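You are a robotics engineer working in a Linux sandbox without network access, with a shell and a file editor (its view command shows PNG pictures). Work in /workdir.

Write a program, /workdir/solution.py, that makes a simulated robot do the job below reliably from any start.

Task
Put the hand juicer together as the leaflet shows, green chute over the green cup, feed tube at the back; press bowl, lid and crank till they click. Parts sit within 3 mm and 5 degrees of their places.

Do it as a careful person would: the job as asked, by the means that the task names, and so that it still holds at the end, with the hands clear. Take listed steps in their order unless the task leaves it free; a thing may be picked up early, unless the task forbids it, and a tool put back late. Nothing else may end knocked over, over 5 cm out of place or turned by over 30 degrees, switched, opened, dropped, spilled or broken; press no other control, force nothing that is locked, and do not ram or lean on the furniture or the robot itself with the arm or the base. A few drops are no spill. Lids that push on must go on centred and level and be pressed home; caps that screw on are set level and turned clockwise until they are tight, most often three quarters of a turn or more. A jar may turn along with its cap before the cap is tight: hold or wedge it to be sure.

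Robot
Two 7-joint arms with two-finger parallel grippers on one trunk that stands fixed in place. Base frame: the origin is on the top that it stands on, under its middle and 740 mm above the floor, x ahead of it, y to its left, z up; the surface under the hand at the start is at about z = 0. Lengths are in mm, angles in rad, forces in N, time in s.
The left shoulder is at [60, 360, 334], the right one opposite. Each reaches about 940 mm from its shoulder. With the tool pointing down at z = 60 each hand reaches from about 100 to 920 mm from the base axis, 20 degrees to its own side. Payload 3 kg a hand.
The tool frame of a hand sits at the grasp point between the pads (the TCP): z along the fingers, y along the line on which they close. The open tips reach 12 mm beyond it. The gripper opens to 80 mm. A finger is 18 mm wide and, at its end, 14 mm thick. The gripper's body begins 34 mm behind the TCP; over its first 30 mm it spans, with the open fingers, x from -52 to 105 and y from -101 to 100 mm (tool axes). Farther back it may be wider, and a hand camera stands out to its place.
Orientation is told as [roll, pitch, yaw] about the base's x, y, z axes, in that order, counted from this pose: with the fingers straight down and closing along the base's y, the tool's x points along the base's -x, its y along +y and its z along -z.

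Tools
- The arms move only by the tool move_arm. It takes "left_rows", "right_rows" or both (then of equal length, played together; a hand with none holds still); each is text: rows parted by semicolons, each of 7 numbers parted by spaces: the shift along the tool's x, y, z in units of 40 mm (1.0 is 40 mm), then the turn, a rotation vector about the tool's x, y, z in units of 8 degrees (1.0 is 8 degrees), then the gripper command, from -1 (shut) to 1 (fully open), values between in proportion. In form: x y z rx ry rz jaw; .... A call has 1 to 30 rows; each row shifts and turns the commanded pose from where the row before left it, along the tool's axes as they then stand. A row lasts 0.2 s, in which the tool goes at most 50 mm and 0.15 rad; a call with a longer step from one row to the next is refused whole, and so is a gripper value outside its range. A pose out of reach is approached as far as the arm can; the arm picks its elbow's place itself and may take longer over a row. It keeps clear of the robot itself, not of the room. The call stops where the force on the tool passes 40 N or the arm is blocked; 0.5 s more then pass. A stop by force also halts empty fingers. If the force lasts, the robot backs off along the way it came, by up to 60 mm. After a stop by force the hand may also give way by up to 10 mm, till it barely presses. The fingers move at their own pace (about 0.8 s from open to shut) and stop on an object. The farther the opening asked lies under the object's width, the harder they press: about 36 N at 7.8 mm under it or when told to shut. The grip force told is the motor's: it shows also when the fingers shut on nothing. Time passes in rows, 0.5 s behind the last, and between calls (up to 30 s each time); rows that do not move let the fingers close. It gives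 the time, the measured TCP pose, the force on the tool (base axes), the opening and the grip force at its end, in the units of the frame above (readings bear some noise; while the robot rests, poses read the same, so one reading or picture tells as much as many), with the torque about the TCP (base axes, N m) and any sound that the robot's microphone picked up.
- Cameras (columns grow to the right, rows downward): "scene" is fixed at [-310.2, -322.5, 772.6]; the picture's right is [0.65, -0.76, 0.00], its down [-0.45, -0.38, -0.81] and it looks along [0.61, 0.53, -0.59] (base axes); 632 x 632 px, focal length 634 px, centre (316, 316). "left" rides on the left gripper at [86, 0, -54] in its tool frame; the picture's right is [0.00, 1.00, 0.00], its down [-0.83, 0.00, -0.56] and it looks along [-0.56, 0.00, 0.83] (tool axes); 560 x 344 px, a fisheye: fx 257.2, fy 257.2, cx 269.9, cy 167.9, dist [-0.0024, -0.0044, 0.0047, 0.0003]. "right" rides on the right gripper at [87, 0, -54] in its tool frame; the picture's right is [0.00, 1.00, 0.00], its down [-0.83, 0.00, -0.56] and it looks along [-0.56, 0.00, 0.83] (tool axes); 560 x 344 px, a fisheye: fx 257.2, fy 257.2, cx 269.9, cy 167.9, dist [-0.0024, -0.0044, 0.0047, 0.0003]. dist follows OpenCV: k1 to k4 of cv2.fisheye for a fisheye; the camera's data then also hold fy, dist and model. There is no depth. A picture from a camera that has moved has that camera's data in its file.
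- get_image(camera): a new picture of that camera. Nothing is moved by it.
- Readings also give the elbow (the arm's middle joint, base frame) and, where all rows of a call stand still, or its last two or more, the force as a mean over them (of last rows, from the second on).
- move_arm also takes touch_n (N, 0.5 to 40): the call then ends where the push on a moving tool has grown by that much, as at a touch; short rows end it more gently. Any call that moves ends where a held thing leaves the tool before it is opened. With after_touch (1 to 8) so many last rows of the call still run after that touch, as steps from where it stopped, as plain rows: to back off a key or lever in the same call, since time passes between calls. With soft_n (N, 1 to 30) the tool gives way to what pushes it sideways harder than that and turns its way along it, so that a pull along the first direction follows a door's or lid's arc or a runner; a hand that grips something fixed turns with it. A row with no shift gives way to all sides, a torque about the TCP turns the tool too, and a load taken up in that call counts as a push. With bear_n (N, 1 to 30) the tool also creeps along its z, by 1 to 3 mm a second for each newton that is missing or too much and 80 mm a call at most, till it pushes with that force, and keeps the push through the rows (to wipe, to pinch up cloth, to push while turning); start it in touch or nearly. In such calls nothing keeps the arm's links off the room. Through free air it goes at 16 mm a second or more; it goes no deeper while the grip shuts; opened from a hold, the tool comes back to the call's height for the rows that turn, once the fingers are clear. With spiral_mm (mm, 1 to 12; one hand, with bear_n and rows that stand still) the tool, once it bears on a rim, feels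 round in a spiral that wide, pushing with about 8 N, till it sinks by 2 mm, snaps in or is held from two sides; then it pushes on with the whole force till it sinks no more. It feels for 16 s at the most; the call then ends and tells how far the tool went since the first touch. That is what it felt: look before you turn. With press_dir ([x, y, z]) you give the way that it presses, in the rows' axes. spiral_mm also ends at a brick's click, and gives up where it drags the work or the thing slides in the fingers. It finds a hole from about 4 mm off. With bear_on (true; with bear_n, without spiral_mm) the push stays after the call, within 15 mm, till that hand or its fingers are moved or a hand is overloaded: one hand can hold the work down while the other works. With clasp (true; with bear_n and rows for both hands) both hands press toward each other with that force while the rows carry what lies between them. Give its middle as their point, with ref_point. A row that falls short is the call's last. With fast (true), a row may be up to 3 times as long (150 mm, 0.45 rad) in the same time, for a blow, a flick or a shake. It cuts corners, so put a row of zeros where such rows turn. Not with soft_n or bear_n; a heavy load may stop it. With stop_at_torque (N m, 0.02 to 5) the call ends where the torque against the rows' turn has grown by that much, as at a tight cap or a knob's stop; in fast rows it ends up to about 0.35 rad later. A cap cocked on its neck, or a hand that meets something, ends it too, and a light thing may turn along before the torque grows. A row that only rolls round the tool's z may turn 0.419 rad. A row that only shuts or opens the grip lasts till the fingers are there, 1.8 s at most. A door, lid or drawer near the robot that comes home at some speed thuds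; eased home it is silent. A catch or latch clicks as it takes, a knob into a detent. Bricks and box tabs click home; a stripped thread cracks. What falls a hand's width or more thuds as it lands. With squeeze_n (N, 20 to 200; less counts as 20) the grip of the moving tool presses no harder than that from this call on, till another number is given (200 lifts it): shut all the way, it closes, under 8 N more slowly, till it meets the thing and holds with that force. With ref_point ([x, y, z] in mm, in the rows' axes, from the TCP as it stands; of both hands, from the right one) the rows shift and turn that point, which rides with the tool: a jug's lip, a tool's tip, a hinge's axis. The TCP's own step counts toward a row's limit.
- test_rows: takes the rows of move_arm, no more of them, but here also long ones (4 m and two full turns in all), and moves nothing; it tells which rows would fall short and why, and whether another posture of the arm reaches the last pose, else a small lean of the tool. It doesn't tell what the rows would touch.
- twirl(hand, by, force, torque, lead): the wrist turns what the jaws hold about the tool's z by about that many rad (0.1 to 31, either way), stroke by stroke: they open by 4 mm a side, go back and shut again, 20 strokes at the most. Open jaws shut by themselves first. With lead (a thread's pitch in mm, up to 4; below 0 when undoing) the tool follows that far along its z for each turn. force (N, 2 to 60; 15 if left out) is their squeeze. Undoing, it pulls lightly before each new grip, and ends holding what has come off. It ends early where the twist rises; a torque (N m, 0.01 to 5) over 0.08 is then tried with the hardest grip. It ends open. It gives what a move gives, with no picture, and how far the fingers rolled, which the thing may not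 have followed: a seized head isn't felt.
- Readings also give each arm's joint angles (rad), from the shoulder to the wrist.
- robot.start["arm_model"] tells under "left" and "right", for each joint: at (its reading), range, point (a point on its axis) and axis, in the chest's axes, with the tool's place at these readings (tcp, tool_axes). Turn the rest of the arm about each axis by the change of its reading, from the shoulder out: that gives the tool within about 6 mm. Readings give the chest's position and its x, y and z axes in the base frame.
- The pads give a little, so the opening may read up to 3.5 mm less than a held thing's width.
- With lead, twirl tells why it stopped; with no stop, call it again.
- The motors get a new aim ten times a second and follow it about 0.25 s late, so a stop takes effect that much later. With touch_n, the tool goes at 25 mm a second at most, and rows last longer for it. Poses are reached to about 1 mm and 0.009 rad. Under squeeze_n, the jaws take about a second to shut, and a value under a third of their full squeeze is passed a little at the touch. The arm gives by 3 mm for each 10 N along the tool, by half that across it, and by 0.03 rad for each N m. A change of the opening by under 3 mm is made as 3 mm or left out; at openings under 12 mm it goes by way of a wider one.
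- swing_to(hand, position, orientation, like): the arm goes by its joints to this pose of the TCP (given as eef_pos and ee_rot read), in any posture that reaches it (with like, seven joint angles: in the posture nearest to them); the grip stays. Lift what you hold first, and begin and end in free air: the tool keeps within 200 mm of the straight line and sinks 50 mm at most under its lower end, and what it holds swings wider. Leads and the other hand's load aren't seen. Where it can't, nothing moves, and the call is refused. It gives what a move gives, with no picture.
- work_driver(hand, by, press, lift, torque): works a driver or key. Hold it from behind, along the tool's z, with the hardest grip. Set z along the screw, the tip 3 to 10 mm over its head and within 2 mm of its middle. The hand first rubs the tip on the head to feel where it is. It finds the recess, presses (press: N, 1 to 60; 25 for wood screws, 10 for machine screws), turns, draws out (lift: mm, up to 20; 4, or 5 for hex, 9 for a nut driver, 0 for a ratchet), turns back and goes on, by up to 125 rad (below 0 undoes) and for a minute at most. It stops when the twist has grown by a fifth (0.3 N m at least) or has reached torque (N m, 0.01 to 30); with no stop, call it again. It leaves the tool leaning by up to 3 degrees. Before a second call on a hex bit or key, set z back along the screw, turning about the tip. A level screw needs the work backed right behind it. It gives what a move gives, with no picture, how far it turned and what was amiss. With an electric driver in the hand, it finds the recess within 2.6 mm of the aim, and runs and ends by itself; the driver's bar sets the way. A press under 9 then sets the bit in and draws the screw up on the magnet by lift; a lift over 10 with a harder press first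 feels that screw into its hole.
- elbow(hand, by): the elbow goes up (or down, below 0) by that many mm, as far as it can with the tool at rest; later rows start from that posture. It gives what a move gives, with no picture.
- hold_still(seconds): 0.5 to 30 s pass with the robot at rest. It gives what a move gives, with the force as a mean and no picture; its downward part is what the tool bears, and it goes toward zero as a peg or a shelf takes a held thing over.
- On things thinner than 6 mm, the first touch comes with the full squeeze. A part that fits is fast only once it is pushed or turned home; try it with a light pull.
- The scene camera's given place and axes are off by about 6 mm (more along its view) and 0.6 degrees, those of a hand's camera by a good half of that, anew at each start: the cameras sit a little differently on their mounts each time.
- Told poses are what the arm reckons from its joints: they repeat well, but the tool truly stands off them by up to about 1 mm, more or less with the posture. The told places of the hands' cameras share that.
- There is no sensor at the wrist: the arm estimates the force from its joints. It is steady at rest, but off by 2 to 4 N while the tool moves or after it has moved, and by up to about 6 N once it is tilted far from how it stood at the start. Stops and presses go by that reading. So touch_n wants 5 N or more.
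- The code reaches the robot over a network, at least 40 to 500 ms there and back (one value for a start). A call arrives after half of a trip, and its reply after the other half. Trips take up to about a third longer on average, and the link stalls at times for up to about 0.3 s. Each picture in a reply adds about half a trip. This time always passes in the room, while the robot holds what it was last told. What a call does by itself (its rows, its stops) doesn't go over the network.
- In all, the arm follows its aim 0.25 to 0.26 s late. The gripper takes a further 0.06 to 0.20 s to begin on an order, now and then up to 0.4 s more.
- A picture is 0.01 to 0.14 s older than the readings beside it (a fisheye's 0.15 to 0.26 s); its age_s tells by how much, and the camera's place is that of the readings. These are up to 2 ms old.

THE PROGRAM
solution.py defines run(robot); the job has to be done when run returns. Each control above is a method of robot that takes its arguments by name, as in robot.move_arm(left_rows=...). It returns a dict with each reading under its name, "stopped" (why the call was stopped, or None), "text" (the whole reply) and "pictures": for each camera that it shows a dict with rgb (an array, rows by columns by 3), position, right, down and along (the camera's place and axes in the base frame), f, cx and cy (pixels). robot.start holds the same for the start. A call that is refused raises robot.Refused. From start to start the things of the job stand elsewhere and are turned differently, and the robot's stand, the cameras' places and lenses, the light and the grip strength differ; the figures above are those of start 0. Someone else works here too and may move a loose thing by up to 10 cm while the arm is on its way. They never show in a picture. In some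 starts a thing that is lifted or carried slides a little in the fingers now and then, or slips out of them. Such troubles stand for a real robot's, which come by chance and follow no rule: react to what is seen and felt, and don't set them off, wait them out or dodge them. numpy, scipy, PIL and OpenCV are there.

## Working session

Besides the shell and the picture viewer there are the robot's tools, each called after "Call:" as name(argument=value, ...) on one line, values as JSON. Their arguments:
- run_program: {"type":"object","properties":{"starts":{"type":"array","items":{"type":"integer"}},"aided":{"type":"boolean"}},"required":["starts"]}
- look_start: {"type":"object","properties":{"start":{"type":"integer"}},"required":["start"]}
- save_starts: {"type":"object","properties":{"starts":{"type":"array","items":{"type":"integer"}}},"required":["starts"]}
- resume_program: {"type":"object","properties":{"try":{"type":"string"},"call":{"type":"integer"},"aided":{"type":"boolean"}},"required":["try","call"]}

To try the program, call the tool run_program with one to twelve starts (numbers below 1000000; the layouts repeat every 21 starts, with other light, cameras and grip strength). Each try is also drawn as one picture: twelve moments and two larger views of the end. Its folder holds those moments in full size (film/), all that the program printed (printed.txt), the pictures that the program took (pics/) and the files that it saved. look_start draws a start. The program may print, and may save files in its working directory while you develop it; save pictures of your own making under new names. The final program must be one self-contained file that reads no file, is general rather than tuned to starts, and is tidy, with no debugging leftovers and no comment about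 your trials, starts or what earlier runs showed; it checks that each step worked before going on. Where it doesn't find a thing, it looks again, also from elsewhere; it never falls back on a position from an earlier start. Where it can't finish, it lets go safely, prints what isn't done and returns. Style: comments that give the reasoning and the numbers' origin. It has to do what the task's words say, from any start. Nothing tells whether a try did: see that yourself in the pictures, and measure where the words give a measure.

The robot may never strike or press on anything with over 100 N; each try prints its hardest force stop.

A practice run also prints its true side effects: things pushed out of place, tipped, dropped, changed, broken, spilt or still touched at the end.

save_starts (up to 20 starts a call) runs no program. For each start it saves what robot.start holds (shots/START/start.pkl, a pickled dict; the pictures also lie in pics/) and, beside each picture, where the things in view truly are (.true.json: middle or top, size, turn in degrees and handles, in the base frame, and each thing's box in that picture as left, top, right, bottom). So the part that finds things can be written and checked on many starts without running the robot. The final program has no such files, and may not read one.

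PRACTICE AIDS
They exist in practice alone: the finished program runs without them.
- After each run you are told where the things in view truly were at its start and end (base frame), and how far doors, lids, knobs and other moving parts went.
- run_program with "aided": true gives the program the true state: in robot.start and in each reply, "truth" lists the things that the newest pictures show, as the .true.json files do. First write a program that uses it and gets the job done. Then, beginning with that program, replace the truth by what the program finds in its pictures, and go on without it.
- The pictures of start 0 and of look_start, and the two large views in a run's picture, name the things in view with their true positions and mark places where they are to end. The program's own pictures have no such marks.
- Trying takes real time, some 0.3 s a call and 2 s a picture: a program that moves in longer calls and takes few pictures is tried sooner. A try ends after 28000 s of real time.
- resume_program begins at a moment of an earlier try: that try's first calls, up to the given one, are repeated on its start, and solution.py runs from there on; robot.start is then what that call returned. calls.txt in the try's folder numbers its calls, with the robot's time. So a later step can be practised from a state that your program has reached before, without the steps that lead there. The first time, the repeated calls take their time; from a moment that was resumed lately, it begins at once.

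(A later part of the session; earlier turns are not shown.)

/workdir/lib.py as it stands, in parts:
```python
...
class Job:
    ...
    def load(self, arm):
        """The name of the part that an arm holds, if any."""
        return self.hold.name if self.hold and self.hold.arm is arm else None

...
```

```bash
cd /workdir; cat src/f_arm.py; cat tmp/st.py tmp/l4.py sm.py ed.py
```

```text
# ---------------------------------------------------------------------------------------------
# Arms

# move_arm's units, and steps a little under its limits of 50 mm and 0.15 rad a row.
ROW_MM, ROW_RAD = 40.0, np.radians(8)
STEP_MM, STEP_RAD = 45.0, 0.14
FULLY_OPEN = 80.0
# The gripper's body and the last joint, in the tool's frame. Their points lie too close for the auger's pin to pass.
BODY_SOLIDS = [*BODY_BOXES, Tube("hand", 48, -290, -105)]
BODY = np.float32(Shape(*BODY_SOLIDS).cloud(11))
# The forearm, in a frame at the wrist with x toward the elbow. Along z, the wrist's axis, it
# stands far out toward the robot's middle.
FOREARM = np.float32(Shape(Tube("hand", 53, -56, 130), Box("hand", (0, 150), (-45, 45), (45, 125)),
                           Tube("hand", 60, 110, 250, frame=pose(turn=(0, np.pi / 2, 0)))).cloud(13))


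class Kinematics:
    """An arm's joints, to tell comfortable tool poses from strained ones for many poses at once."""

    # Elbow up, forearm sloping down, fingers straight down.
    PLAIN = np.array([0, 0.2, 0, 2.2, 0, 1.15, 0])

    def __init__(self, model, chest):
        self.at, self.axes = np.array(model["at"]), unit(np.array(model["axis"]))
        self.points = apply(chest, model["point"])
        self.low, self.high = np.array(model["range"]).T
        self.tool = chest @ pose(model["tcp"], Rotation.from_matrix(np.transpose(model["tool_axes"])).as_rotvec())
        self.shoulder = self.points[0]

    def chain(self, angles):
        """For each set of joint angles: the tool's pose, and a point and the direction of each axis."""
        frames = np.tile(np.eye(4), (len(angles), 1, 1))
        points, axes = [], []
        for point, axis, turns in zip(self.points, self.axes, (angles - self.at).T):
            points.append(frames[:, :3, :3] @ point + frames[:, :3, 3])
            axes.append(frames[:, :3, :3] @ axis)
            frames = frames @ about(point, turns[:, None] * axis)
        return frames @ self.tool, np.stack(points, 1), np.stack(axes, 1)

    def hull(self, angles):
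        """For each set of joint angles: points on the arm from the fingers' roots to near the elbow."""
        tools, points, axes = self.chain(angles)
        # The left arm is the right one's mirror image.
        mirror = np.sign(self.shoulder[1])
        x, z = mirror * axes[:, 4], -mirror * axes[:, 5]
        forearms = FOREARM @ np.float32(np.stack([x, np.cross(z, x), z], 1)) + np.float32(points[:, None, 5])
        return np.hstack([np.float32(apply(tools, BODY)), forearms])

    def distance(self, point):
        return length((point - self.shoulder)[:2])

    def bearing(self, tools):
        return np.arctan2(tools[..., 1, 3] - self.shoulder[1], tools[..., 0, 3] - self.shoulder[0])

    def solve(self, tools):
        """Joint angles for the poses, with the elbow as upright as may be, and how strained each
        posture is (infinite where there is none)."""
        angles = np.tile(self.PLAIN, (len(tools), 1))
        up_first, up_last = np.sign(self.chain(angles[:1])[2][0, [0, 6], 2])
        angles[:, 0] = up_first * self.bearing(tools)
        roll = up_last * (np.arctan2(-tools[:, 0, 1], tools[:, 1, 1]) - self.bearing(tools))
        middle = (self.low[6] + self.high[6]) / 2
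        angles[:, 6] = middle + wrap(roll - middle)
        for _ in range(20):
            now, points, axes = self.chain(angles)
            # 300 mm weigh as much as a rad.
            jacobian = np.concatenate([np.cross(axes, now[:, None, :3, 3] - points) / 300, axes], 2)
            error = np.hstack([(tools - now)[:, :3, 3] / 300, rotvec(tools @ inverse(now))])
            beyond = angles - np.clip(angles, self.low + 0.1, self.high - 0.1)
            springs = 0.3 * (beyond != 0) + 2e-4 * (np.arange(7) == 2)
            slack = np.where(beyond != 0, beyond, angles)
            normal = jacobian @ jacobian.transpose(0, 2, 1) + (springs + 2e-3)[..., None] * np.eye(7)
            step = np.linalg.solve(normal, jacobian @ error[..., None] - (springs * slack)[..., None])[..., 0]
            angles += step / np.maximum(1, np.abs(step).max(1, keepdims=True) / 0.4)
        margins = np.hstack([angles - self.low, self.high - angles])
        strain = 4 * np.exp(-margins / 0.12).sum(1) + angles[:, 2] ** 2 + 0.15 * angles[:, 4] ** 2
        return angles, np.where((length(error) < 0.004) & (margins.min(1) > 0.07), strain, np.inf)

    def between(self, start, goal):
        """Joint angles that lead evenly from one pose to another: round the arm's own foot, and the
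        way round that the wrist can take."""
        first, last = self.solve(np.array([start, goal]))[0]
        return np.linspace(first, last, int(np.abs(last - first).max() / 0.045) + 2)

    def stages(self, start, goal, count):
        """The two poses and some on the way between them, at most count steps of 0.045 rad apart."""
        angles = self.between(start, goal)
        return np.array([start, *self.chain(angles[spread(0, len(angles) - 1, count).astype(int)])[0][1:-1], goal])


def rows_between(start, way, step_mm, step_rad):
    """The shifts and turns, in the tool's axes, that lead from a pose straight through the given ones."""
    rows = []
    for goal in way:
        shift, turn = goal[:3, 3] - start[:3, 3], rotvec(inverse(start) @ goal)
        count = int(max(1, np.ceil(length(shift) / step_mm), np.ceil(length(turn) / step_rad)))
        for done in range(count):
            axes = (start @ pose(turn=turn * done / count))[:3, :3]
            rows.append([*(shift @ axes / count / ROW_MM), *(turn / count / ROW_RAD)])
        start = goal
    return rows


class Arm:
    def __init__(self, robot, side, readings):
        """readings is the dict of the latest readings, which both arms keep up to date."""
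        self.robot, self.side, self.readings = robot, side, readings
        chest = pose(readings["chest position"], Rotation.from_matrix(np.transpose(readings["chest axes"])).as_rotvec())
        self.kinematics = Kinematics(readings["arm_model"][side], chest)
        self.mount = Mount()
        # Rows count from the commanded pose, which the robot doesn't tell: it is kept track of here.
        self.aim = self.tool
        self.opening = FULLY_OPEN
        self.clicked = False
        # Poses at which something went wrong, so that they and their like are shunned.
        self.snags = []

    def read(self, name):
        return np.array(self.readings[f"{self.side}_{name}"])

    @property
    def tool(self):
        return pose(self.read("eef_pos"), Rotation.from_euler("xyz", self.read("ee_rot")).as_rotvec()) @ FINGERS_DOWN

    @property
    def width(self):
        return float(self.read("width"))

    def text(self, rows):
        jaw = self.opening / FULLY_OPEN * 2 - 1
        return {f"{self.side}_rows": ";".join(" ".join(f"{value:.5f}" for value in [*row, jaw]) for row in rows)}

    def note(self, reply):
        """Takes in a reply. Returns whether the call ran to its end."""
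        self.readings.update(reply)
        self.clicked |= any(word in reply.get("heard", "") for word in ("snap", "click"))
        if reply["stopped"] or any("out of reach" in key for key in reply):
            # The robot then takes the place where it is for the commanded one.
            self.aim = self.tool
            return False
        return True

    def play(self, rows, **options):
        """Runs rows in as many calls as it takes. Returns whether all of them ran to their end."""
        return all(self.note(self.robot.move_arm(**self.text(rows[first:first + 30]), **options))
                   for first in range(0, len(rows), 30))

    def arrived(self, goal):
        gap = inverse(goal) @ self.tool
        # In free air a gap means that the count has gone astray; under a load it is the arm's give.
        astray = (length(gap[:3, 3]) > 2.5 or length(rotvec(gap)) > 0.015) and length(self.read("ft_force")) < 9
        self.aim = self.tool if astray else goal
        return length(gap[:3, 3]) < 6

    def move(self, *way, step=STEP_MM, **options):
        """Goes straight from pose to pose. Returns whether it got to the last one."""
        return self.play(rows_between(self.aim, way, step, STEP_RAD), **options) and self.arrived(way[-1])

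    def swing(self, goal):
        """Goes to a pose by the joints, and so ends in the posture that the plans reckon with: on long
        ways by rows the elbow wanders off sideways. Returns whether it got there."""
        turn = Rotation.from_matrix((goal @ inverse(FINGERS_DOWN))[:3, :3]).as_euler("xyz")
        try:
            reply = self.robot.swing_to(hand=self.side, position=goal[:3, 3].tolist(), orientation=turn.tolist(),
                                        like=self.kinematics.solve(goal[None])[0][0].tolist())
        except self.robot.Refused:
            return self.move(*self.kinematics.stages(self.aim, goal, 3)[1:])
        return self.note(reply) and self.arrived(goal)

    def grip(self, opening, **options):
        self.opening = opening
        self.play([[0] * 6], **options)

    def reaches(self, way):
        """Asks the robot whether it can follow the poses; it also knows about its mast and other arm."""
        try:
            reply = self.robot.test_rows(**self.text(rows_between(self.aim, way, np.inf, np.inf)))
        except self.robot.Refused:
            return False
        return not any("fall short" in key for key in reply)

    def look(self):
        # A picture is up to 0.26 s old, so the arm has to have been at rest for that long.
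        self.play([[0] * 6])
        view = View(self.robot.get_image(camera=self.side)["pictures"][self.side], self.mount, self.width)
        self.mount.learn(self.tool, view.told)
        # The joints' friction holds the tool some 0.7 mm off its aim; from here on rows make up for that.
        self.aim = view.tool
        return view

    def station(self, bearing, radius, height, pitch=0.0):
        """A tool pose told from the arm's foot, with the hand's camera looking outward."""
        return tool_at(self.kinematics.shoulder * (1, 1, 0) + radius * heading(bearing) + height * UP, bearing, pitch)


import sys,os; sys.path.insert(0,'/workdir')
os.chdir('/workdir/tmp')
from devjob import *
def state(r,tag):
    import ov
    job,n,truth=pickle.load(open(ov.rundir(r)+'/state_%s.pkl'%tag,'rb')); job.room.places=Room([]).places
    patch(job); return job,truth
def showmap(job,fn='/workdir/tmp/o.png',k=1.3):
    h=job.room.heights(); im=cv2.applyColorMap(np.uint8(np.clip(h*1.0+ (h>0)*40,0,255)),cv2.COLORMAP_JET); im[h==0]=(60,60,60); im[(h==0)&job.room.bare]=(130,130,130)
    im=cv2.resize(im[::-1,::-1],None,fx=k,fy=k,interpolation=cv2.INTER_NEAREST); cv2.imwrite(fn,im)
from st import *
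def why(job,s,grip):
    room=job.room
    for arm in job.arms:
        T=s.tools(grip); flat=T.reshape(-1,4,4); lean=tilt_of(flat@FINGERS_DOWN)
        _,sh=arm.kinematics.solve(shifted(flat,HIGH_LOOK*UP)); q,sl=arm.kinematics.solve(flat)
        body=arm.kinematics.hull(q); fp=apply(flat,finger_points(grip.opening))
        fb=(fp[...,2]<s.maps[0][room.cells(fp)]).any(1); bb=(body[...,2]<s.maps[1][room.cells(body)]+3); nb=len(BODY)
        code=[('-' if lean[i]>1.5 else 'k' if not np.isfinite(sl[i]+sh[i]) else 'f'*int(fb[i])+'h'*int(bb[i,:nb].any())+'a'*int(bb[i,nb:].any())) or '%.0f'%min(s.costs[arm,grip].ravel()[i],99) for i in range(len(flat))]
        print(arm.side)
        c=np.array(code).reshape(T.shape[:2])
        for r in (c.T if c.shape[1]<4 else c): print(' '.join('%3s'%c for c in r))
if __name__=='__main__':
    job,truth=state('26:52','crank'); print(job.things['crank'].round(2))
    why(job,job.spot('crank',job.things['crank']),GRIPS['crank'][0]); why(job,job.seat_spot('crank'),GRIPS['crank'][0]); showmap(job)
    print(job.room.open_places('crank',4))
"""sm.py run... : compact summary of log.txt"""
import sys,re,glob
for d in [d for r in sys.argv[1:] for d in sorted(glob.glob('/workdir/runs/%03d_start%s'%(int(r.split(':')[0]),(r+':*').split(':')[1])))]:
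    out=[]; cur=d[14:]+':'; hand=[]
    for l in open(d+'/log.txt'):
        l=l.strip(); w=l.split()
        if not l: continue
        if l.startswith('=='): out.append(cur); m=re.match(r'== (.*) call (\d+)',l); cur='%s#%s'%(m[1][:7],m[2])
        elif l.startswith('found'):
            e=[abs(float(x)) for x in l.split('err')[1].split()[:2]] if 'err' in l else [0]
            if max(e)>4: cur+=' '+l
        elif l.startswith('plan'):
            m=re.match(r'plan (.*) (left|right) grip (\w+) cost (\S+) lean (\S+) (\S+) to (.*)',l)
            if m[3]!='press': cur+=' %s%s%s %.1f/%.1f'%('' if cur.startswith(m[1][:7]) else '['+m[1]+' to '+m[7]+']',m[2][0].upper(),m[3].strip('0'),float(m[5]),float(m[6]))
        elif l.startswith('sight'):
            m=float(l.split('merit')[1].split()[0])
            if m<0.36: cur+=' m%s%.2f(v%s)'%(w[2][:4] if 'neigh' in l else '',m,re.search(r'(\d+)\]',l)[1])
        elif l.startswith('fit in_hand'):
            hand.append((float(w[4]),l.split('step')[1].strip(),w[2]))
        elif l.startswith('held'):
            b=max(hand); e=[float(x) for x in w[2:5]] if len(w)>5 and w[1]=='err' else [0]
            if b[0]>hand[0][0]+0.08: cur+=' SLID%s(%.2f>%.2f #%d)'%(b[2],hand[0][0],b[0],hand.index(b))
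            elif hand[0][0]<0.5: cur+=' hand%s%.2f'%(hand[0][2],hand[0][0])
            if max(map(abs,e))>3.5: cur+=' HERR%s'%e
            hand=[]
        elif l.startswith('fit'):
            s=float(l.split('score')[1].split()[0])
            tag=' %s%s'%(w[1][:4],w[2])
            if (s<0.5 or (w[1]=='calibrate' and s<0.8)) and tag not in cur: cur+=tag+'%.2f'%s
        elif l.startswith('TRUE'):
            v=[float(x.lstrip('y')) for x in l.split('stand')[0].split()[2:]]
            if max(map(abs,v[:2]))>1.6 or (len(v)>3 and abs(v[3])>1.5): cur+=' MISS%s'%v
        elif l.startswith('!!'): cur+=' !!'+l[3:]
        elif l.startswith('#'):
            if 'test:' in l: cur+=' t'
            elif 'spiral' in l: cur+=' spiral'+w[0]
            elif 'snap' in l: cur+=' snap'
            elif 'TOUCH' not in l and ('stopped' in l or not l.endswith('  []')): cur+=' <%s %s>'%(w[0],l.split(' w ')[1][:140])
        elif l.startswith('held'): pass
        elif l.startswith('refind'): cur+=' {'+l+'}'
        else: cur+=' {'+l[:110]+'}'
    t=' | '.join(out+[cur]); t=re.sub(r'( t){4,}',lambda m:' t*%d'%(len(m[0])//2),t); t=re.sub(r'( \{no plan\}){3,}',lambda m:' np*%d'%(len(m[0])//10),t)
    t=t.replace('(the readings are from after the stop)','').replace('the force on the tool passed its limit at','FORCE').replace('it found no way there; nothing moved','').replace(' approached as far as the arm can','')
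    print(t)
def sub(f,a,b):
    f='/workdir/'+f; t=open(f).read(); assert t.count(a)==1,(f,a,t.count(a)); open(f,'w').write(t.replace(a,b))
def cut(f,a,b,new=''):
    f='/workdir/'+f; t=open(f).read(); assert t.count(a)==1,(f,a,t.count(a)); i=t.index(a); j=t.index(b,i) if b else len(t); open(f,'w').write(t[:i]+new+t[j:])
```

```bash
cd /workdir; grep -n "== lid" -A45 runs/031_start105/log.txt | cut -c1-220 | head -90; tail -40 runs/031_start105/printed.txt | cut -c1-250
```

```text
229:== lid call 394 t474 real 1141
230-  plan lid left grip 0 cost 2.4 lean 0.30 0.30 to 348 175 128
231-    sight confirm lid [66] merit 0.65 score 0.80 at 374.6 439.4 0.4 step 0.4 0.4 1.0 err -0.4 -0.6 0.1 y0.1
232-      #407 t492 l {'touch_n': 6.0} pos 400.6 427.1 89.2 F -0.6 0.4 -0.1 w 53.2   []
233-    sight confirm lid [66, 67] merit 0.29 score 0.40 at 374.5 439.4 0.8 step -0.1 -0.0 0.3 err 92.5 19.4 0.5 y0.3
234-  refind lid [67] False 1s
235-  !! the lid isn't where it was
236-  refind lid [68, 69] True 281 419 0 tilt 0.0 err -0.5 -1.0 -0.1 y0.1 m0.48/0.63 2s
237:== lid call 417 t501 real 1183
238-  plan lid right grip 0 cost 2.2 lean 0.30 0.30 to 348 175 128
239-      REFUSED #426 swing_to 307 407 151 it found no way there; nothing moved
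240-    sight confirm lid [70] merit 0.24 score 0.57 at 282.7 420.4 0.6 step 1.2 1.4 0.4 err 0.7 0.4 0.3 y0.3
241-      #431 t524 r {'touch_n': 6.0} pos 307.6 407.5 89.8 F -0.6 3.5 0.4 w 52.8   []
242-    sight confirm lid [70, 71] merit 0.27 score 0.56 at 282.9 420.2 1.0 step 0.2 -0.2 0.4 err 0.9 0.2 0.7 y0.5
243-      #434 t528 r {'touch_n': 6.0} pos 307.5 407.6 49.5 F 0.4 -0.1 -0.1 w 52.8   []
244-      #435 t529 r {'squeeze_n': 200} pos 307.7 407.6 49.5 F 0.3 -0.1 -0.1 w 35.3   []
245-    fit in_hand [72] score 0.63 shown 0.72 step -0.6 -0.3 0.5 / 0.0 -0.1 -0.6
246-    fit in_hand [72] score 0.63 shown 0.72 step -0.9 -0.3 0.7 / 0.0 -0.4 -0.7
247-    held err 1.3 0.6 1.2 y0.1 stand err 0.4 0.4 -0.4 y-0.3
248-    fit fit_near [72] score 0.53 shown 0.93 step -0.9 -0.6 -0.1 / -0.1 0.2 -0.2
249-    fit in_hand [73] score 0.64 shown 0.72 step -0.3 -0.1 0.1 / -0.0 0.0 -0.2
250-    fit in_hand [73] score 0.64 shown 0.72 step -0.4 -0.1 0.1 / -0.0 -0.0 -0.2
251-    held err 2.4 0.7 0.8 y-0.6 stand err -0.2 1.4 -0.1 y-0.5
252-    fit fit_near [73] score 0.51 shown 0.83 step 0.1 0.1 -0.1 / -0.2 0.3 0.1
253-      #444 t539 r {'touch_n': 6.0} pos 375.8 175.3 204.6 F -1.5 1.0 -2.0 w 35.3   []
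254-      #445 t541 r {'touch_n': 6.0} pos 376.6 174.9 176.8 F 0.5 1.2 0.7 w 35.3 stopped in row 1 (right hand): TOUCH  []
255-    fit fit_near [74] score 0.54 shown 0.59 step 0.0 -0.0 -0.1 / -0.1 0.2 -0.0
256-    fit sits [74] score 0.58 shown 0.99 step 0.1 0.4 0.0 / 0.4 0.2 0.6
257-    TRUE miss 0.0 0.0 2.3 y0.0 stand err -0.1 1.3 -0.1 y-0.4
258-  plan lid right grip press cost 1.9 lean 0.01 0.01 to 349 176 128
259-    fit fit_near [75] score 0.56 shown 0.99 step 1.1 -0.2 0.0 / 0.3 0.1 0.2
260-      #460 t560 r {'touch_n': 26} pos 347.3 174.7 171.9 F 0.0 1.5 2.0 w 49.3 stopped in row 15 (right hand): TOUCH snap []
261-      #462 t565 r {'touch_n': 33} pos 346.6 175.4 171.9 F 0.3 2.2 2.1 w 49.7 stopped in row 17 (right hand): TOUCH  []
262-== pusher call 463 t566 real 1292
263-  plan pusher right grip 0 cost 1.8 lean 0.00 0.01 to 374 175 160
264-    sight confirm pusher [76] merit 0.51 score 0.71 at 361.5 -92.9 0.5 step 0.2 0.4 -0.2 err 0.5 0.1 1.3
265-      #472 t577 r {'touch_n': 6.0} pos 361.3 -93.2 73.1 F 0.0 1.8 0.9 w 52.5   []
266-    sight confirm pusher [76, 77] merit 0.54 score 0.69 at 361.5 -92.5 -0.3 step -0.0 0.4 -0.8 err 0.5 0.5 0.4
267-      #475 t580 r {'touch_n': 6.0} pos 361.0 -92.1 32.4 F 0.8 1.7 0.2 w 52.5   []
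268-      #476 t581 r {'squeeze_n': 200} pos 361.1 -92.1 32.4 F 0.8 1.8 0.1 w 35.3   []
269-    fit in_hand [78] score 0.69 shown 0.72 step 0.3 -0.3 0.2 / -0.0 0.3 0.0
270-    fit in_hand [78] score 0.69 shown 0.72 step 0.2 -0.3 0.3 / -0.0 0.4 0.0
271-    held err 0.5 -0.0 0.3 stand err -0.3 0.2 0.0 y-0.2
272-    fit fit_near [78] score 0.57 shown 1.00 step 0.2 -0.4 0.9 / 0.0 0.0 0.1
273-    fit in_hand [79] score 0.67 shown 0.72 step -0.4 0.0 0.2 / 0.0 0.3 -0.0
274-    fit in_hand [79] score 0.67 shown 0.72 step -0.6 0.0 0.4 / 0.0 0.5 -0.0
275-    held err -0.2 0.1 0.8 stand err -0.7 -0.0 0.9 y-0.1
276-    fit fit_near [79] score 0.54 shown 0.97 step 0.2 0.0 1.6 / 0.1 -0.1 -0.1
277-      #486 t594 r {'touch_n': 6.0} pos 374.9 174.8 203.7 F 0.1 2.0 0.9 w 35.0   []
278-      #487 t595 r {'touch_n': 6.0} pos 374.7 174.7 193.8 F 0.4 1.1 0.0 w 35.0 stopped in row 1 (right hand): TOUCH  []
279-    fit fit_near [80] score 0.55 shown 0.92 step -0.4 -0.0 0.9 / 0.1 0.0 -0.1
280-    fit sits [80] score 0.62 shown 0.87 step -0.1 0.4 -0.6 / 0.1 -0.0 -0.0
281-    TRUE miss 0.0 -1.3 1.2  stand err -0.7 0.1 0.9 y-0.3
282-== crank call 491 t598 real 1336
Trying again, as the lid isn't where it was.
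Trying again, as there is no way to take the crank.
Trying again, as there is no way to take the crank.
Trying again, as there is no way to take the crank.
Trying again, as there is no way to take the crank.
Trying again, as there is no way to take the crank.
Trying again, as there is no way to take the crank.
Trying again, as there is no way to take the crank.
Trying again, as there is no way to take the crank.
Trying again, as there is no way to take the crank.
Trying again, as there is no way to take the crank.
Trying again, as there is no way to take the crank.
Trying again, as there is no way to take the crank.
Trying again, as there is no way to take the crank.
Trying again, as there is no way to take the crank.
Trying again, as there is no way to take the crank.
Trying again, as there is no way to take the crank.
Stopped, as the crank has been tried too often. Not done: crank.
```

```bash
cd /workdir; ls runs/031_start105 | grep -v '^v' ; for d in runs/02[4-9]* runs/03*; do echo $d $(grep -c . $d/log.txt) ; done | column -c 200
```

```text
calls.txt
film
film.png
log.txt
pics
printed.txt
solution.py
state_auger.pkl
state_bowl.pkl
state_cage.pkl
state_clear82.pkl
state_clear_cup.pkl
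state_crank.pkl
state_crank499.pkl
state_crank507.pkl
state_crank515.pkl
state_crank523.pkl
state_crank531.pkl
state_crank539.pkl
state_crank547.pkl
state_crank555.pkl
state_crank563.pkl
state_crank571.pkl
state_crank579.pkl
state_crank587.pkl
state_crank595.pkl
state_crank603.pkl
state_crank611.pkl
state_green_cup.pkl
state_inspect195.pkl
state_lid.pkl
state_lid417.pkl
state_pusher.pkl
state_ring.pkl
state_sieve.pkl
state_strainer.pkl
state_washer.pkl
```

```bash
cd /workdir; cat > tmp/lz.py <<'E'
from st import *
import glob,re
for d in sorted(glob.glob('/workdir/runs/02[4-9]*')+glob.glob('/workdir/runs/03*')):
    vs=sorted(glob.glob(d+'/v*.pkl'))
    if len(vs)<30: continue
    seq=[]
    for v in vs[-24:]:
        t=pickle.load(open(v,'rb'))['truth']
        if 'lid' in t and t['lid']['centre'][2]>140:
            e=(round(t['lid']['centre'][2],1),round(t['bowl']['centre'][2],1),round(t['pusher']['centre'][2],1) if t['pusher']['centre'][2]>100 else 0,round(t['crank']['centre'][2],1) if t['crank']['centre'][2]>100 else 0)
            if not seq or seq[-1][1]!=e: seq.append((v[-8:-4],e))
    print(d[14:],*['%s:%s'%(a,'/'.join(map(str,b))) for a,b in seq])
E
cd tmp; python3 lz.py
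```

```text
024_start27 v083:283.0/109.0/0/0 v084:202.0/109.0/0/0 v085:152.0/109.0/0/0 v089:152.0/109.0/256.0/0 v090:152.0/109.0/207.0/0 v091:152.0/109.0/176.0/0 v094:152.0/109.0/176.0/304.0 v095:152.0/109.0/176.0/235.0 v096:152.0/109.0/176.0/205.0
024_start43
026_start44 v065:245.0/109.0/0/0 v066:201.0/109.0/0/0 v067:154.0/109.0/0/0 v071:154.0/109.0/260.0/0 v072:154.0/109.0/207.0/0 v073:154.0/109.0/178.0/0 v076:154.0/109.0/178.0/260.0 v077:154.0/109.0/178.0/235.0 v078:154.0/109.0/178.0/205.0
026_start45 v086:270.0/109.0/0/0 v087:201.0/109.0/0/0 v088:154.0/109.0/0/0 v090:152.0/109.0/0/0 v092:152.0/109.0/253.0/0 v093:152.0/109.0/207.0/0 v094:152.0/109.0/176.0/0 v097:152.0/109.0/176.0/273.0 v098:152.0/109.0/176.0/235.0 v099:152.0/109.0/176.0/206.0
026_start52 v065:309.0/109.0/0/0 v066:203.0/109.0/0/0 v067:154.0/109.0/0/0 v069:152.0/109.0/0/0 v071:152.0/109.0/246.0/0 v072:152.0/109.0/206.0/0 v073:152.0/109.0/176.0/0
026_start64
027_start46 v097:154.0/109.0/178.0/0 v102:154.0/109.0/178.0/332.0 v103:154.0/109.0/178.0/462.0 v104:154.0/109.0/178.0/118.0 v105:154.0/109.0/178.0/0 v110:154.0/109.0/178.0/324.0 v111:154.0/109.0/178.0/237.0 v112:154.0/109.0/178.0/238.0 v113:154.0/109.0/178.0/237.0 v114:154.0/109.0/178.0/238.0 v116:154.0/109.0/178.0/237.0 v117:154.0/109.0/178.0/236.0 v119:154.0/109.0/178.0/205.0
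027_start49 v093:286.0/109.0/0/0 v094:201.0/109.0/0/0 v095:154.0/109.0/0/0 v099:154.0/109.0/251.0/0 v100:154.0/109.0/208.0/0 v101:154.0/109.0/178.0/0 v104:154.0/109.0/178.0/304.0 v105:154.0/109.0/178.0/235.0 v106:154.0/109.0/178.0/205.0
027_start50 v080:154.0/109.0/178.0/234.0 v081:154.0/109.0/178.0/233.0 v083:154.0/109.0/178.0/234.0 v084:154.0/109.0/178.0/233.0 v088:154.0/109.0/178.0/204.0 v089:154.0/109.0/178.0/0
027_start53 v069:266.0/109.0/0/0 v070:201.0/109.0/0/0 v071:154.0/109.0/0/0 v073:152.0/109.0/0/0 v075:152.0/109.0/266.0/0 v076:152.0/109.0/206.0/0 v077:152.0/109.0/176.0/0 v080:152.0/109.0/176.0/326.0 v081:152.0/109.0/176.0/235.0 v082:152.0/109.0/176.0/205.0
027_start54 v067:282.0/109.0/0/0 v068:201.0/109.0/0/0 v069:154.0/109.0/0/0 v071:152.0/109.0/0/0 v073:152.0/109.0/252.0/0 v074:152.0/109.0/207.0/0 v075:152.0/109.0/176.0/0 v078:152.0/109.0/176.0/285.0 v079:152.0/109.0/176.0/234.0 v080:152.0/109.0/176.0/205.0
027_start55 v133:152.0/109.0/176.0/0 v137:152.0/109.0/176.0/322.0 v138:152.0/109.0/176.0/393.0 v139:152.0/109.0/176.0/120.0 v140:152.0/109.0/176.0/0 v145:152.0/109.0/176.0/323.0 v146:152.0/109.0/176.0/395.0 v147:152.0/109.0/176.0/119.0 v148:152.0/109.0/176.0/0 v153:152.0/109.0/176.0/322.0 v154:152.0/109.0/176.0/402.0 v155:152.0/109.0/176.0/119.0 v156:152.0/109.0/176.0/0
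027_start56
027_start57 v061:242.0/109.0/0/0 v062:202.0/109.0/0/0 v063:154.0/109.0/0/0 v065:152.0/109.0/0/0 v069:152.0/109.0/260.0/0 v070:152.0/109.0/206.0/0 v071:152.0/109.0/176.0/0 v074:152.0/109.0/176.0/316.0 v075:152.0/109.0/176.0/235.0 v076:152.0/109.0/176.0/205.0
027_start58 v069:230.0/109.0/0/0 v070:201.0/109.0/0/0 v071:154.0/109.0/0/0 v073:152.0/109.0/0/0 v075:152.0/109.0/269.0/0 v076:152.0/109.0/207.0/0 v077:152.0/109.0/176.0/0 v080:152.0/109.0/176.0/288.0 v081:152.0/109.0/176.0/235.0 v082:152.0/109.0/176.0/206.0
027_start59 v063:284.0/109.0/0/0 v064:202.0/109.0/0/0 v065:154.0/109.0/0/0 v067:152.0/109.0/0/0 v069:152.0/109.0/254.0/0 v070:152.0/109.0/207.0/0 v071:152.0/109.0/176.0/0 v074:152.0/109.0/176.0/319.0 v075:152.0/109.0/176.0/237.0 v076:152.0/109.0/176.0/205.0
027_start61
029_start71
029_start76 v090:201.0/109.0/0/0 v091:154.0/109.0/0/0 v093:152.0/109.0/0/0 v100:152.0/109.0/264.0/0 v101:152.0/109.0/248.0/0 v102:152.0/109.0/207.0/0 v103:152.0/109.0/176.0/0 v110:152.0/109.0/176.0/398.0 v111:152.0/109.0/176.0/236.0 v112:152.0/109.0/176.0/205.0
029_start83 v077:230.0/109.0/0/0 v078:201.0/109.0/0/0 v079:154.0/109.0/0/0 v081:152.0/109.0/0/0 v083:152.0/109.0/254.0/0 v084:152.0/109.0/206.0/0 v085:152.0/109.0/176.0/0 v088:152.0/109.0/176.0/382.0 v089:152.0/109.0/176.0/234.0 v090:152.0/109.0/176.0/235.0 v091:152.0/109.0/176.0/205.0
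030_start85 v095:267.0/109.0/0/0 v096:202.0/109.0/0/0 v097:154.0/109.0/0/0 v099:152.0/109.0/0/0 v101:152.0/109.0/286.0/0 v102:152.0/109.0/206.0/0 v103:152.0/109.0/176.0/0 v106:152.0/109.0/176.0/288.0 v107:152.0/109.0/176.0/236.0 v108:152.0/109.0/176.0/205.0
030_start86 v096:246.0/109.0/0/0 v097:201.0/109.0/0/0 v098:154.0/109.0/0/0 v100:152.0/109.0/0/0 v106:152.0/109.0/256.0/0 v107:152.0/109.0/206.0/0 v108:152.0/109.0/176.0/0 v111:152.0/109.0/176.0/352.0 v112:152.0/109.0/176.0/235.0 v113:152.0/109.0/176.0/205.0
030_start87
030_start89
030_start92
030_start93 v082:234.0/109.0/0/0 v083:201.0/109.0/0/0 v084:154.0/109.0/0/0 v086:152.0/109.0/0/0 v088:152.0/109.0/252.0/0 v089:152.0/109.0/207.0/0 v090:152.0/109.0/176.0/0 v101:152.0/109.0/176.0/376.0 v102:152.0/109.0/176.0/234.0 v103:152.0/109.0/176.0/205.0
031_start105 v087:154.0/109.0/178.0/0
031_start107 v067:249.0/109.0/0/0 v068:202.0/109.0/0/0 v069:154.0/109.0/0/0 v071:152.0/109.0/0/0 v073:152.0/109.0/260.0/0 v074:152.0/109.0/206.0/0 v075:152.0/109.0/176.0/0 v079:152.0/109.0/176.0/304.0 v080:152.0/109.0/176.0/235.0 v081:152.0/109.0/176.0/205.0 v083:152.0/109.0/176.0/204.0
031_start109
031_start111
031_start113
031_start114 v120:152.0/109.0/176.0/0
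```

```bash
cd /workdir; for d in runs/024_start27 runs/026* runs/027* runs/029* runs/030* runs/031*; do echo "## $d"; awk '/^== lid/{f=1} /^== pusher/{f=0} f' $d/log.txt | grep -E "TRUE|press|touch_n': (26|33|2[0-9]|3[0-9])|snap|bear" | cut -c1-170 | sed 's/stopped in row//; s/(right hand)//; s/(left hand)//; s/   */ /g'; done 2>/dev/null | grep -v '^$'
```

```text
## runs/024_start27
 #525 t789 l {'touch_n': 6.0} pos 348.3 410.9 176.1 F 1.4 -0.5 -3.6 w 35.6 1 : TOUCH snap []
 TRUE miss 0.0 -0.0 0.3 y-0.0 stand err -0.5 -2.3 -0.5 y-0.4
 plan lid right grip press cost 4.2 lean 0.29 0.29 to 329 389 127
 #545 t822 r {'touch_n': 26} pos 328.5 390.8 172.8 F -0.9 -0.9 0.9 w 50.1 18 : TOUCH []
## runs/026_start44
 TRUE miss 0.0 0.0 2.3 y0.0 stand err 0.9 0.1 -1.3 y-0.1
 plan lid right grip press cost 2.0 lean 0.01 0.01 to 350 75 128
 #409 t519 r {'touch_n': 26} pos 348.2 75.1 171.6 F 0.2 -1.9 1.4 w 49.6 15 : TOUCH snap []
## runs/026_start45
 TRUE miss 0.0 0.0 2.3 y0.0 stand err -1.3 1.2 -0.6 y-0.7
 plan lid right grip press cost 2.0 lean 0.01 0.01 to 324 87 128
 #545 t645 r {'touch_n': 26} pos 323.8 85.0 170.7 F 0.3 1.2 1.2 w 50.4 17 : TOUCH snap []
## runs/026_start52
 TRUE miss 0.0 0.0 2.3 y1.0 stand err -0.2 -0.3 -1.2 y0.2
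 plan lid right grip press cost 2.3 lean 0.01 0.01 to 331 315 128
 #417 t503 r {'touch_n': 26} pos 330.7 316.5 171.2 F -4.5 -7.1 24.6 w 50.0 snap []
## runs/026_start64
## runs/027_start46
 TRUE miss -0.1 1.0 2.3 y-0.0 stand err -0.4 -0.2 -0.8 y0.2
 plan lid right grip press cost 2.0 lean 0.00 0.00 to 340 56 129
 #622 t761 r {'touch_n': 26} pos 341.1 55.9 172.1 F -0.5 -1.4 0.0 w 50.4 15 : TOUCH snap []
 #624 t766 r {'touch_n': 33} pos 339.7 56.4 171.9 F -0.5 0.0 1.4 w 50.4 16 : TOUCH []
## runs/027_start49
 TRUE miss 0.0 -1.0 2.3 y0.0 stand err -2.5 -0.3 0.2 y-0.5
 plan lid right grip press cost 1.9 lean 0.01 0.01 to 356 96 129
 #608 t896 r {'touch_n': 26} pos 356.7 97.5 171.7 F -0.9 1.3 1.3 w 49.4 16 : TOUCH snap []
 #610 t901 r {'touch_n': 33} pos 356.3 96.4 171.8 F -1.3 1.0 0.7 w 49.4 17 : TOUCH []
## runs/027_start50
 TRUE miss 0.0 -0.0 2.3 y0.0 stand err 0.1 0.6 -0.3 y-0.2
 plan lid right grip press cost 1.9 lean 0.00 0.00 to 363 118 128
 #373 t544 r {'touch_n': 26} pos 363.3 117.4 171.8 F -1.5 1.2 1.2 w 49.7 15 : TOUCH snap []
 #375 t549 r {'touch_n': 33} pos 363.5 118.0 171.7 F -0.9 0.0 0.7 w 49.7 17 : TOUCH []
## runs/027_start53
 TRUE miss 0.0 0.0 2.3 y1.0 stand err 1.2 0.2 -0.4 y0.5
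 plan lid right grip press cost 2.0 lean 0.01 0.01 to 357 69 128
 #421 t610 r {'touch_n': 26} pos 353.8 69.1 170.7 F -2.9 1.2 2.6 w 49.5 13 : TOUCH snap []
 #423 t615 r {'touch_n': 33} pos 354.3 69.7 170.9 F 0.4 2.4 2.2 w 49.5 18 : TOUCH []
## runs/027_start54
 TRUE miss 0.0 0.0 2.3 y0.0 stand err -1.4 1.0 -0.7 y-0.0
 plan lid right grip press cost 1.9 lean 0.01 0.01 to 368 133 128
 #408 t744 r {'touch_n': 26} pos 368.7 132.4 170.4 F -1.6 -0.7 1.7 w 49.5 16 : TOUCH snap []
 #410 t750 r {'touch_n': 33} pos 368.9 131.4 170.6 F -1.7 0.0 2.5 w 49.5 17 : TOUCH []
## runs/027_start55
 TRUE miss -0.0 0.0 2.3 y0.0 stand err 0.2 -2.3 0.7 y0.1
 plan lid right grip press cost 1.9 lean 0.01 0.01 to 236 130 129
 #431 t751 r {'touch_n': 26} pos 236.4 131.0 170.6 F -1.0 -0.2 3.2 w 50.5 16 : TOUCH snap []
 #433 t757 r {'touch_n': 33} pos 235.5 130.5 170.6 F 0.6 -0.1 3.4 w 50.5 17 : TOUCH []
## runs/027_start56
## runs/027_start57
 TRUE miss 0.0 0.0 2.3 y1.0 stand err -1.4 1.0 -0.3 y0.6
 plan lid right grip press cost 1.9 lean 0.01 0.01 to 346 75 128
 #380 t501 r {'touch_n': 26} pos 347.0 74.8 170.8 F 0.4 -0.9 2.6 w 50.4 16 : TOUCH snap []
 #382 t506 r {'touch_n': 33} pos 346.3 74.3 170.9 F 0.0 -0.3 2.1 w 50.4 18 : TOUCH []
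## runs/027_start58
 TRUE miss 0.0 -0.0 2.3 y0.0 stand err -0.1 -0.9 0.3 y0.2
 plan lid right grip press cost 2.0 lean 0.01 0.01 to 283 29 128
 #443 t604 r {'touch_n': 26} pos 282.4 29.7 171.0 F 0.3 0.7 1.9 w 49.3 15 : TOUCH snap []
 #445 t609 r {'touch_n': 33} pos 281.6 28.7 171.0 F -0.5 0.7 1.6 w 49.3 16 : TOUCH []
## runs/027_start59
 TRUE miss 0.0 0.0 2.3 y1.0 stand err -1.6 0.1 -0.0 y0.6
 plan lid right grip press cost 1.9 lean 0.00 0.00 to 345 112 129
 #386 t730 r {'touch_n': 26} pos 346.2 112.1 170.4 F -0.2 1.3 1.5 w 49.6 16 : TOUCH snap []
 #388 t736 r {'touch_n': 33} pos 346.2 111.9 170.4 F 0.1 1.5 2.1 w 49.6 18 : TOUCH []
## runs/027_start60
## runs/027_start61
## runs/029_start71
## runs/029_start76
 TRUE miss 1.0 -0.1 2.3 y0.0 stand err 0.1 0.7 0.9 y0.2
 plan lid right grip press cost 2.0 lean 0.01 0.01 to 236 132 129
 #533 t741 r {'touch_n': 26} pos 236.1 132.7 171.4 F 0.0 -0.3 -0.2 w 49.6 13 : TOUCH snap []
 #535 t746 r {'touch_n': 33} pos 236.8 132.2 171.2 F 0.8 0.7 -1.4 w 49.6 17 : TOUCH []
## runs/029_start83
 TRUE miss 0.0 0.0 2.3 y1.0 stand err -0.2 0.7 -0.6 y0.4
 plan lid right grip press cost 1.9 lean 0.00 0.00 to 298 135 129
 #440 t699 r {'touch_n': 26} pos 297.6 135.6 170.6 F 1.0 -1.2 1.0 w 50.5 16 : TOUCH snap []
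 #442 t705 r {'touch_n': 33} pos 298.3 135.3 170.6 F 0.2 -0.2 1.3 w 50.5 18 : TOUCH []
## runs/030_start85
 TRUE miss 0.0 0.0 2.3 y0.0 stand err 0.9 0.8 -0.9 y0.0
 plan lid right grip press cost 1.9 lean 0.01 0.01 to 274 117 128
 #682 t918 r {'touch_n': 26} pos 273.5 116.8 170.7 F -0.2 -0.7 -0.5 w 49.3 15 : TOUCH snap []
 #684 t923 r {'touch_n': 33} pos 273.7 116.9 170.7 F 1.7 -1.4 0.3 w 49.3 17 : TOUCH []
## runs/030_start86
 TRUE miss 0.0 0.0 2.3 y0.0 stand err -0.9 -0.9 -0.3 y-0.1
 plan lid right grip press cost 2.0 lean 0.00 0.00 to 347 74 129
 #621 t914 r {'touch_n': 26} pos 348.2 75.5 170.9 F 1.1 -1.0 2.5 w 49.5 16 : TOUCH snap []
 #623 t920 r {'touch_n': 33} pos 348.0 74.5 170.9 F 1.0 -0.9 5.5 w 49.5 18 : TOUCH []
## runs/030_start87
## runs/030_start89
## runs/030_start92
## runs/030_start93
 TRUE miss 0.0 0.0 2.3 y-0.0 stand err 1.0 -0.2 -0.5 y-0.0
 plan lid right grip press cost 2.0 lean 0.01 0.01 to 320 65 127
 #588 t751 r {'touch_n': 26} pos 318.8 64.7 170.9 F 0.6 0.0 1.9 w 49.4 15 : TOUCH snap []
 #590 t756 r {'touch_n': 33} pos 319.0 65.0 171.1 F 1.5 -1.4 2.5 w 49.4 16 : TOUCH []
## runs/031_start105
 TRUE miss 0.0 0.0 2.3 y0.0 stand err -0.1 1.3 -0.1 y-0.4
 plan lid right grip press cost 1.9 lean 0.01 0.01 to 349 176 128
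 #460 t560 r {'touch_n': 26} pos 347.3 174.7 171.9 F 0.0 1.5 2.0 w 49.3 15 : TOUCH snap []
 #462 t565 r {'touch_n': 33} pos 346.6 175.4 171.9 F 0.3 2.2 2.1 w 49.7 17 : TOUCH []
## runs/031_start107
 TRUE miss 0.0 0.0 2.3 y0.0 stand err 1.1 0.8 -0.7 y0.4
 plan lid right grip press cost 1.9 lean 0.00 0.00 to 349 76 128
 #392 t469 r {'touch_n': 26} pos 348.0 75.7 170.6 F -0.1 1.1 1.5 w 49.4 15 : TOUCH snap []
 #394 t474 r {'touch_n': 33} pos 349.0 75.5 170.7 F 0.7 1.2 1.8 w 49.4 16 : TOUCH []
## runs/031_start109
## runs/031_start111
## runs/031_start113
## runs/031_start114
 TRUE miss 0.0 0.0 2.3 y-0.0 stand err 1.5 0.3 -0.6 y-0.0
 plan lid right grip press cost 2.0 lean 0.01 0.01 to 320 65 127
 #723 t1066 r {'touch_n': 26} pos 318.2 65.1 170.8 F 0.4 -0.9 3.0 w 49.5 15 : TOUCH snap []
 #725 t1071 r {'touch_n': 33} pos 318.2 65.0 170.8 F 0.3 -1.2 3.1 w 49.5 17 : TOUCH []
```

```bash
cd /workdir; cat > tmp/lz.py <<'E'
from st import *
import glob,re
for d in sorted(glob.glob('/workdir/runs/02[4-9]*')+glob.glob('/workdir/runs/03*')):
    vs=sorted(glob.glob(d+'/v*.pkl'))
    if len(vs)<30: continue
    t=pickle.load(open(vs[-1],'rb'))['truth']
    if not('lid' in t and t['lid']['centre'][2]>140): continue
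    c=np.array(t['stand']['centre'])
    print(d[14:],*['%s %d,%d,%d'%(n[:3],*(np.array(t[n]['centre'])-c*(1,1,0))) for n in ('ring','bowl','cage','strainer','auger','washer','lid','pusher','crank')], t['lid']['size'],t['lid']['yaw']-t['stand']['yaw'])
print(t['lid'])
E
cd tmp; python3 lz.py
```

```text
024_start27 rin 0,-1,84 bow 1,-2,109 cag -1,0,116 str -1,0,121 aug 0,-1,146 was 0,-1,150 lid 0,0,152 pus 18,19,176 cra 29,-29,205 [92.0, 92.0, 52.0] 0.0
026_start44 rin 0,0,84 bow 0,-2,109 cag 0,-1,116 str 0,0,121 aug 0,0,146 was 0,-1,150 lid 0,0,154 pus 27,0,178 cra -1,-42,205 [92.0, 92.0, 52.0] 0.0
026_start45 rin 0,-1,84 bow 0,-2,109 cag 0,0,116 str 0,-1,121 aug 0,-1,146 was 0,0,150 lid 0,0,152 pus 26,4,176 cra 7,-41,206 [92.0, 92.0, 52.0] 0.0
026_start52 rin 0,0,84 bow -1,-2,109 cag -1,1,116 str -1,0,121 aug 0,0,146 was 0,1,150 lid 0,0,152 pus 26,-5,176 cra 133,-174,39 [92.0, 92.0, 52.0] 1.0
027_start46 rin 1,0,84 bow 0,-1,109 cag 1,0,116 str 0,1,121 aug 0,0,146 was 1,0,150 lid 1,0,154 pus 27,-3,178 cra -4,-41,205 [92.0, 92.0, 52.0] 0.0
027_start49 rin 0,1,84 bow 0,-2,109 cag -1,-1,116 str -1,0,121 aug -1,0,146 was 0,0,150 lid -1,0,154 pus 26,0,178 cra -1,-41,205 [92.0, 92.0, 52.0] 0.0
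027_start50 rin 0,0,84 bow 0,-1,109 cag 0,0,116 str 0,0,121 aug 0,0,146 was 0,0,150 lid 0,0,154 pus 27,-3,178 cra 116,-194,43 [92.0, 92.0, 52.0] 0.0
027_start53 rin 0,0,84 bow 0,-2,109 cag 1,1,116 str 0,0,121 aug 0,0,146 was 0,-1,150 lid 0,0,152 pus 27,1,176 cra 0,-41,205 [92.0, 92.0, 52.0] 1.0
027_start54 rin 0,0,84 bow 0,-1,109 cag 0,-1,116 str 0,0,121 aug 0,0,146 was -1,0,150 lid 0,0,152 pus 27,0,176 cra 0,-41,205 [92.0, 92.0, 52.0] 0.0
027_start55 rin 0,-1,84 bow 2,0,109 cag 1,0,116 str 1,0,121 aug 0,0,146 was 0,0,150 lid 0,0,152 pus -2,27,176 cra 156,162,22 [92.0, 92.0, 52.0] 0.0
027_start57 rin 0,0,84 bow 0,-2,109 cag 0,0,116 str 0,0,121 aug 0,0,146 was -1,-1,150 lid 0,0,152 pus 27,0,176 cra -3,-41,205 [92.0, 92.0, 52.0] 1.0
027_start58 rin 0,0,84 bow 2,0,109 cag 0,0,116 str -1,0,121 aug 0,0,146 was 0,1,150 lid 0,0,152 pus -4,26,176 cra 40,5,206 [92.0, 92.0, 52.0] 0.0
027_start59 rin 0,0,84 bow 0,-2,109 cag 0,-1,116 str 0,0,121 aug 0,0,146 was 0,-1,150 lid 0,0,152 pus 28,-2,176 cra -4,-41,205 [92.0, 92.0, 52.0] 1.0
029_start76 rin 0,-1,84 bow 2,0,109 cag -1,-1,116 str 1,0,121 aug 1,0,146 was 1,0,150 lid 0,0,152 pus -2,26,176 cra 41,4,205 [92.0, 92.0, 52.0] 0.0
029_start83 rin 0,0,84 bow 2,0,109 cag 0,-1,116 str 0,0,121 aug 0,0,146 was 1,0,150 lid 0,0,152 pus 2,27,176 cra 41,-3,205 [92.0, 92.0, 52.0] 1.0
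030_start85 rin 1,0,84 bow 2,0,109 cag 0,0,116 str 0,0,121 aug 1,0,146 was 0,0,150 lid 0,0,152 pus -2,27,176 cra 41,3,205 [92.0, 92.0, 52.0] 0.0
030_start86 rin 0,0,84 bow 0,-2,109 cag 1,0,116 str -1,0,121 aug 0,0,146 was 0,0,150 lid 0,0,152 pus 27,0,176 cra -1,-41,205 [92.0, 92.0, 52.0] 0.0
030_start93 rin 0,0,84 bow 0,-2,109 cag 1,-1,116 str 0,-1,121 aug 0,-1,146 was 0,-1,150 lid 0,0,152 pus 28,0,176 cra 0,-41,205 [92.0, 92.0, 52.0] 0.0
031_start105 rin 0,0,84 bow 0,-2,109 cag 0,-1,116 str 0,0,121 aug 0,0,146 was 0,0,150 lid 0,0,154 pus 26,0,178 cra 83,-76,14 [92.0, 92.0, 52.0] 0.0
031_start107 rin 0,0,84 bow 0,-2,109 cag 1,0,116 str 1,0,121 aug 0,0,146 was 0,-1,150 lid 0,0,152 pus 27,0,176 cra -1,-41,204 [92.0, 92.0, 52.0] 0.0
031_start114 rin 0,0,84 bow 0,-2,109 cag 0,-1,116 str 1,-1,121 aug 0,0,146 was 0,0,150 lid 0,0,152 pus 27,0,176 cra 122,195,21 [92.0, 92.0, 52.0] 0.0
{'name': 'juicer lid', 'centre': [319.0, 65.0, 152.0], 'size': [92.0, 92.0, 52.0], 'yaw': -89.0, 'tilt': 0, 'foot_top_z': [126.0, 178.0]}
```

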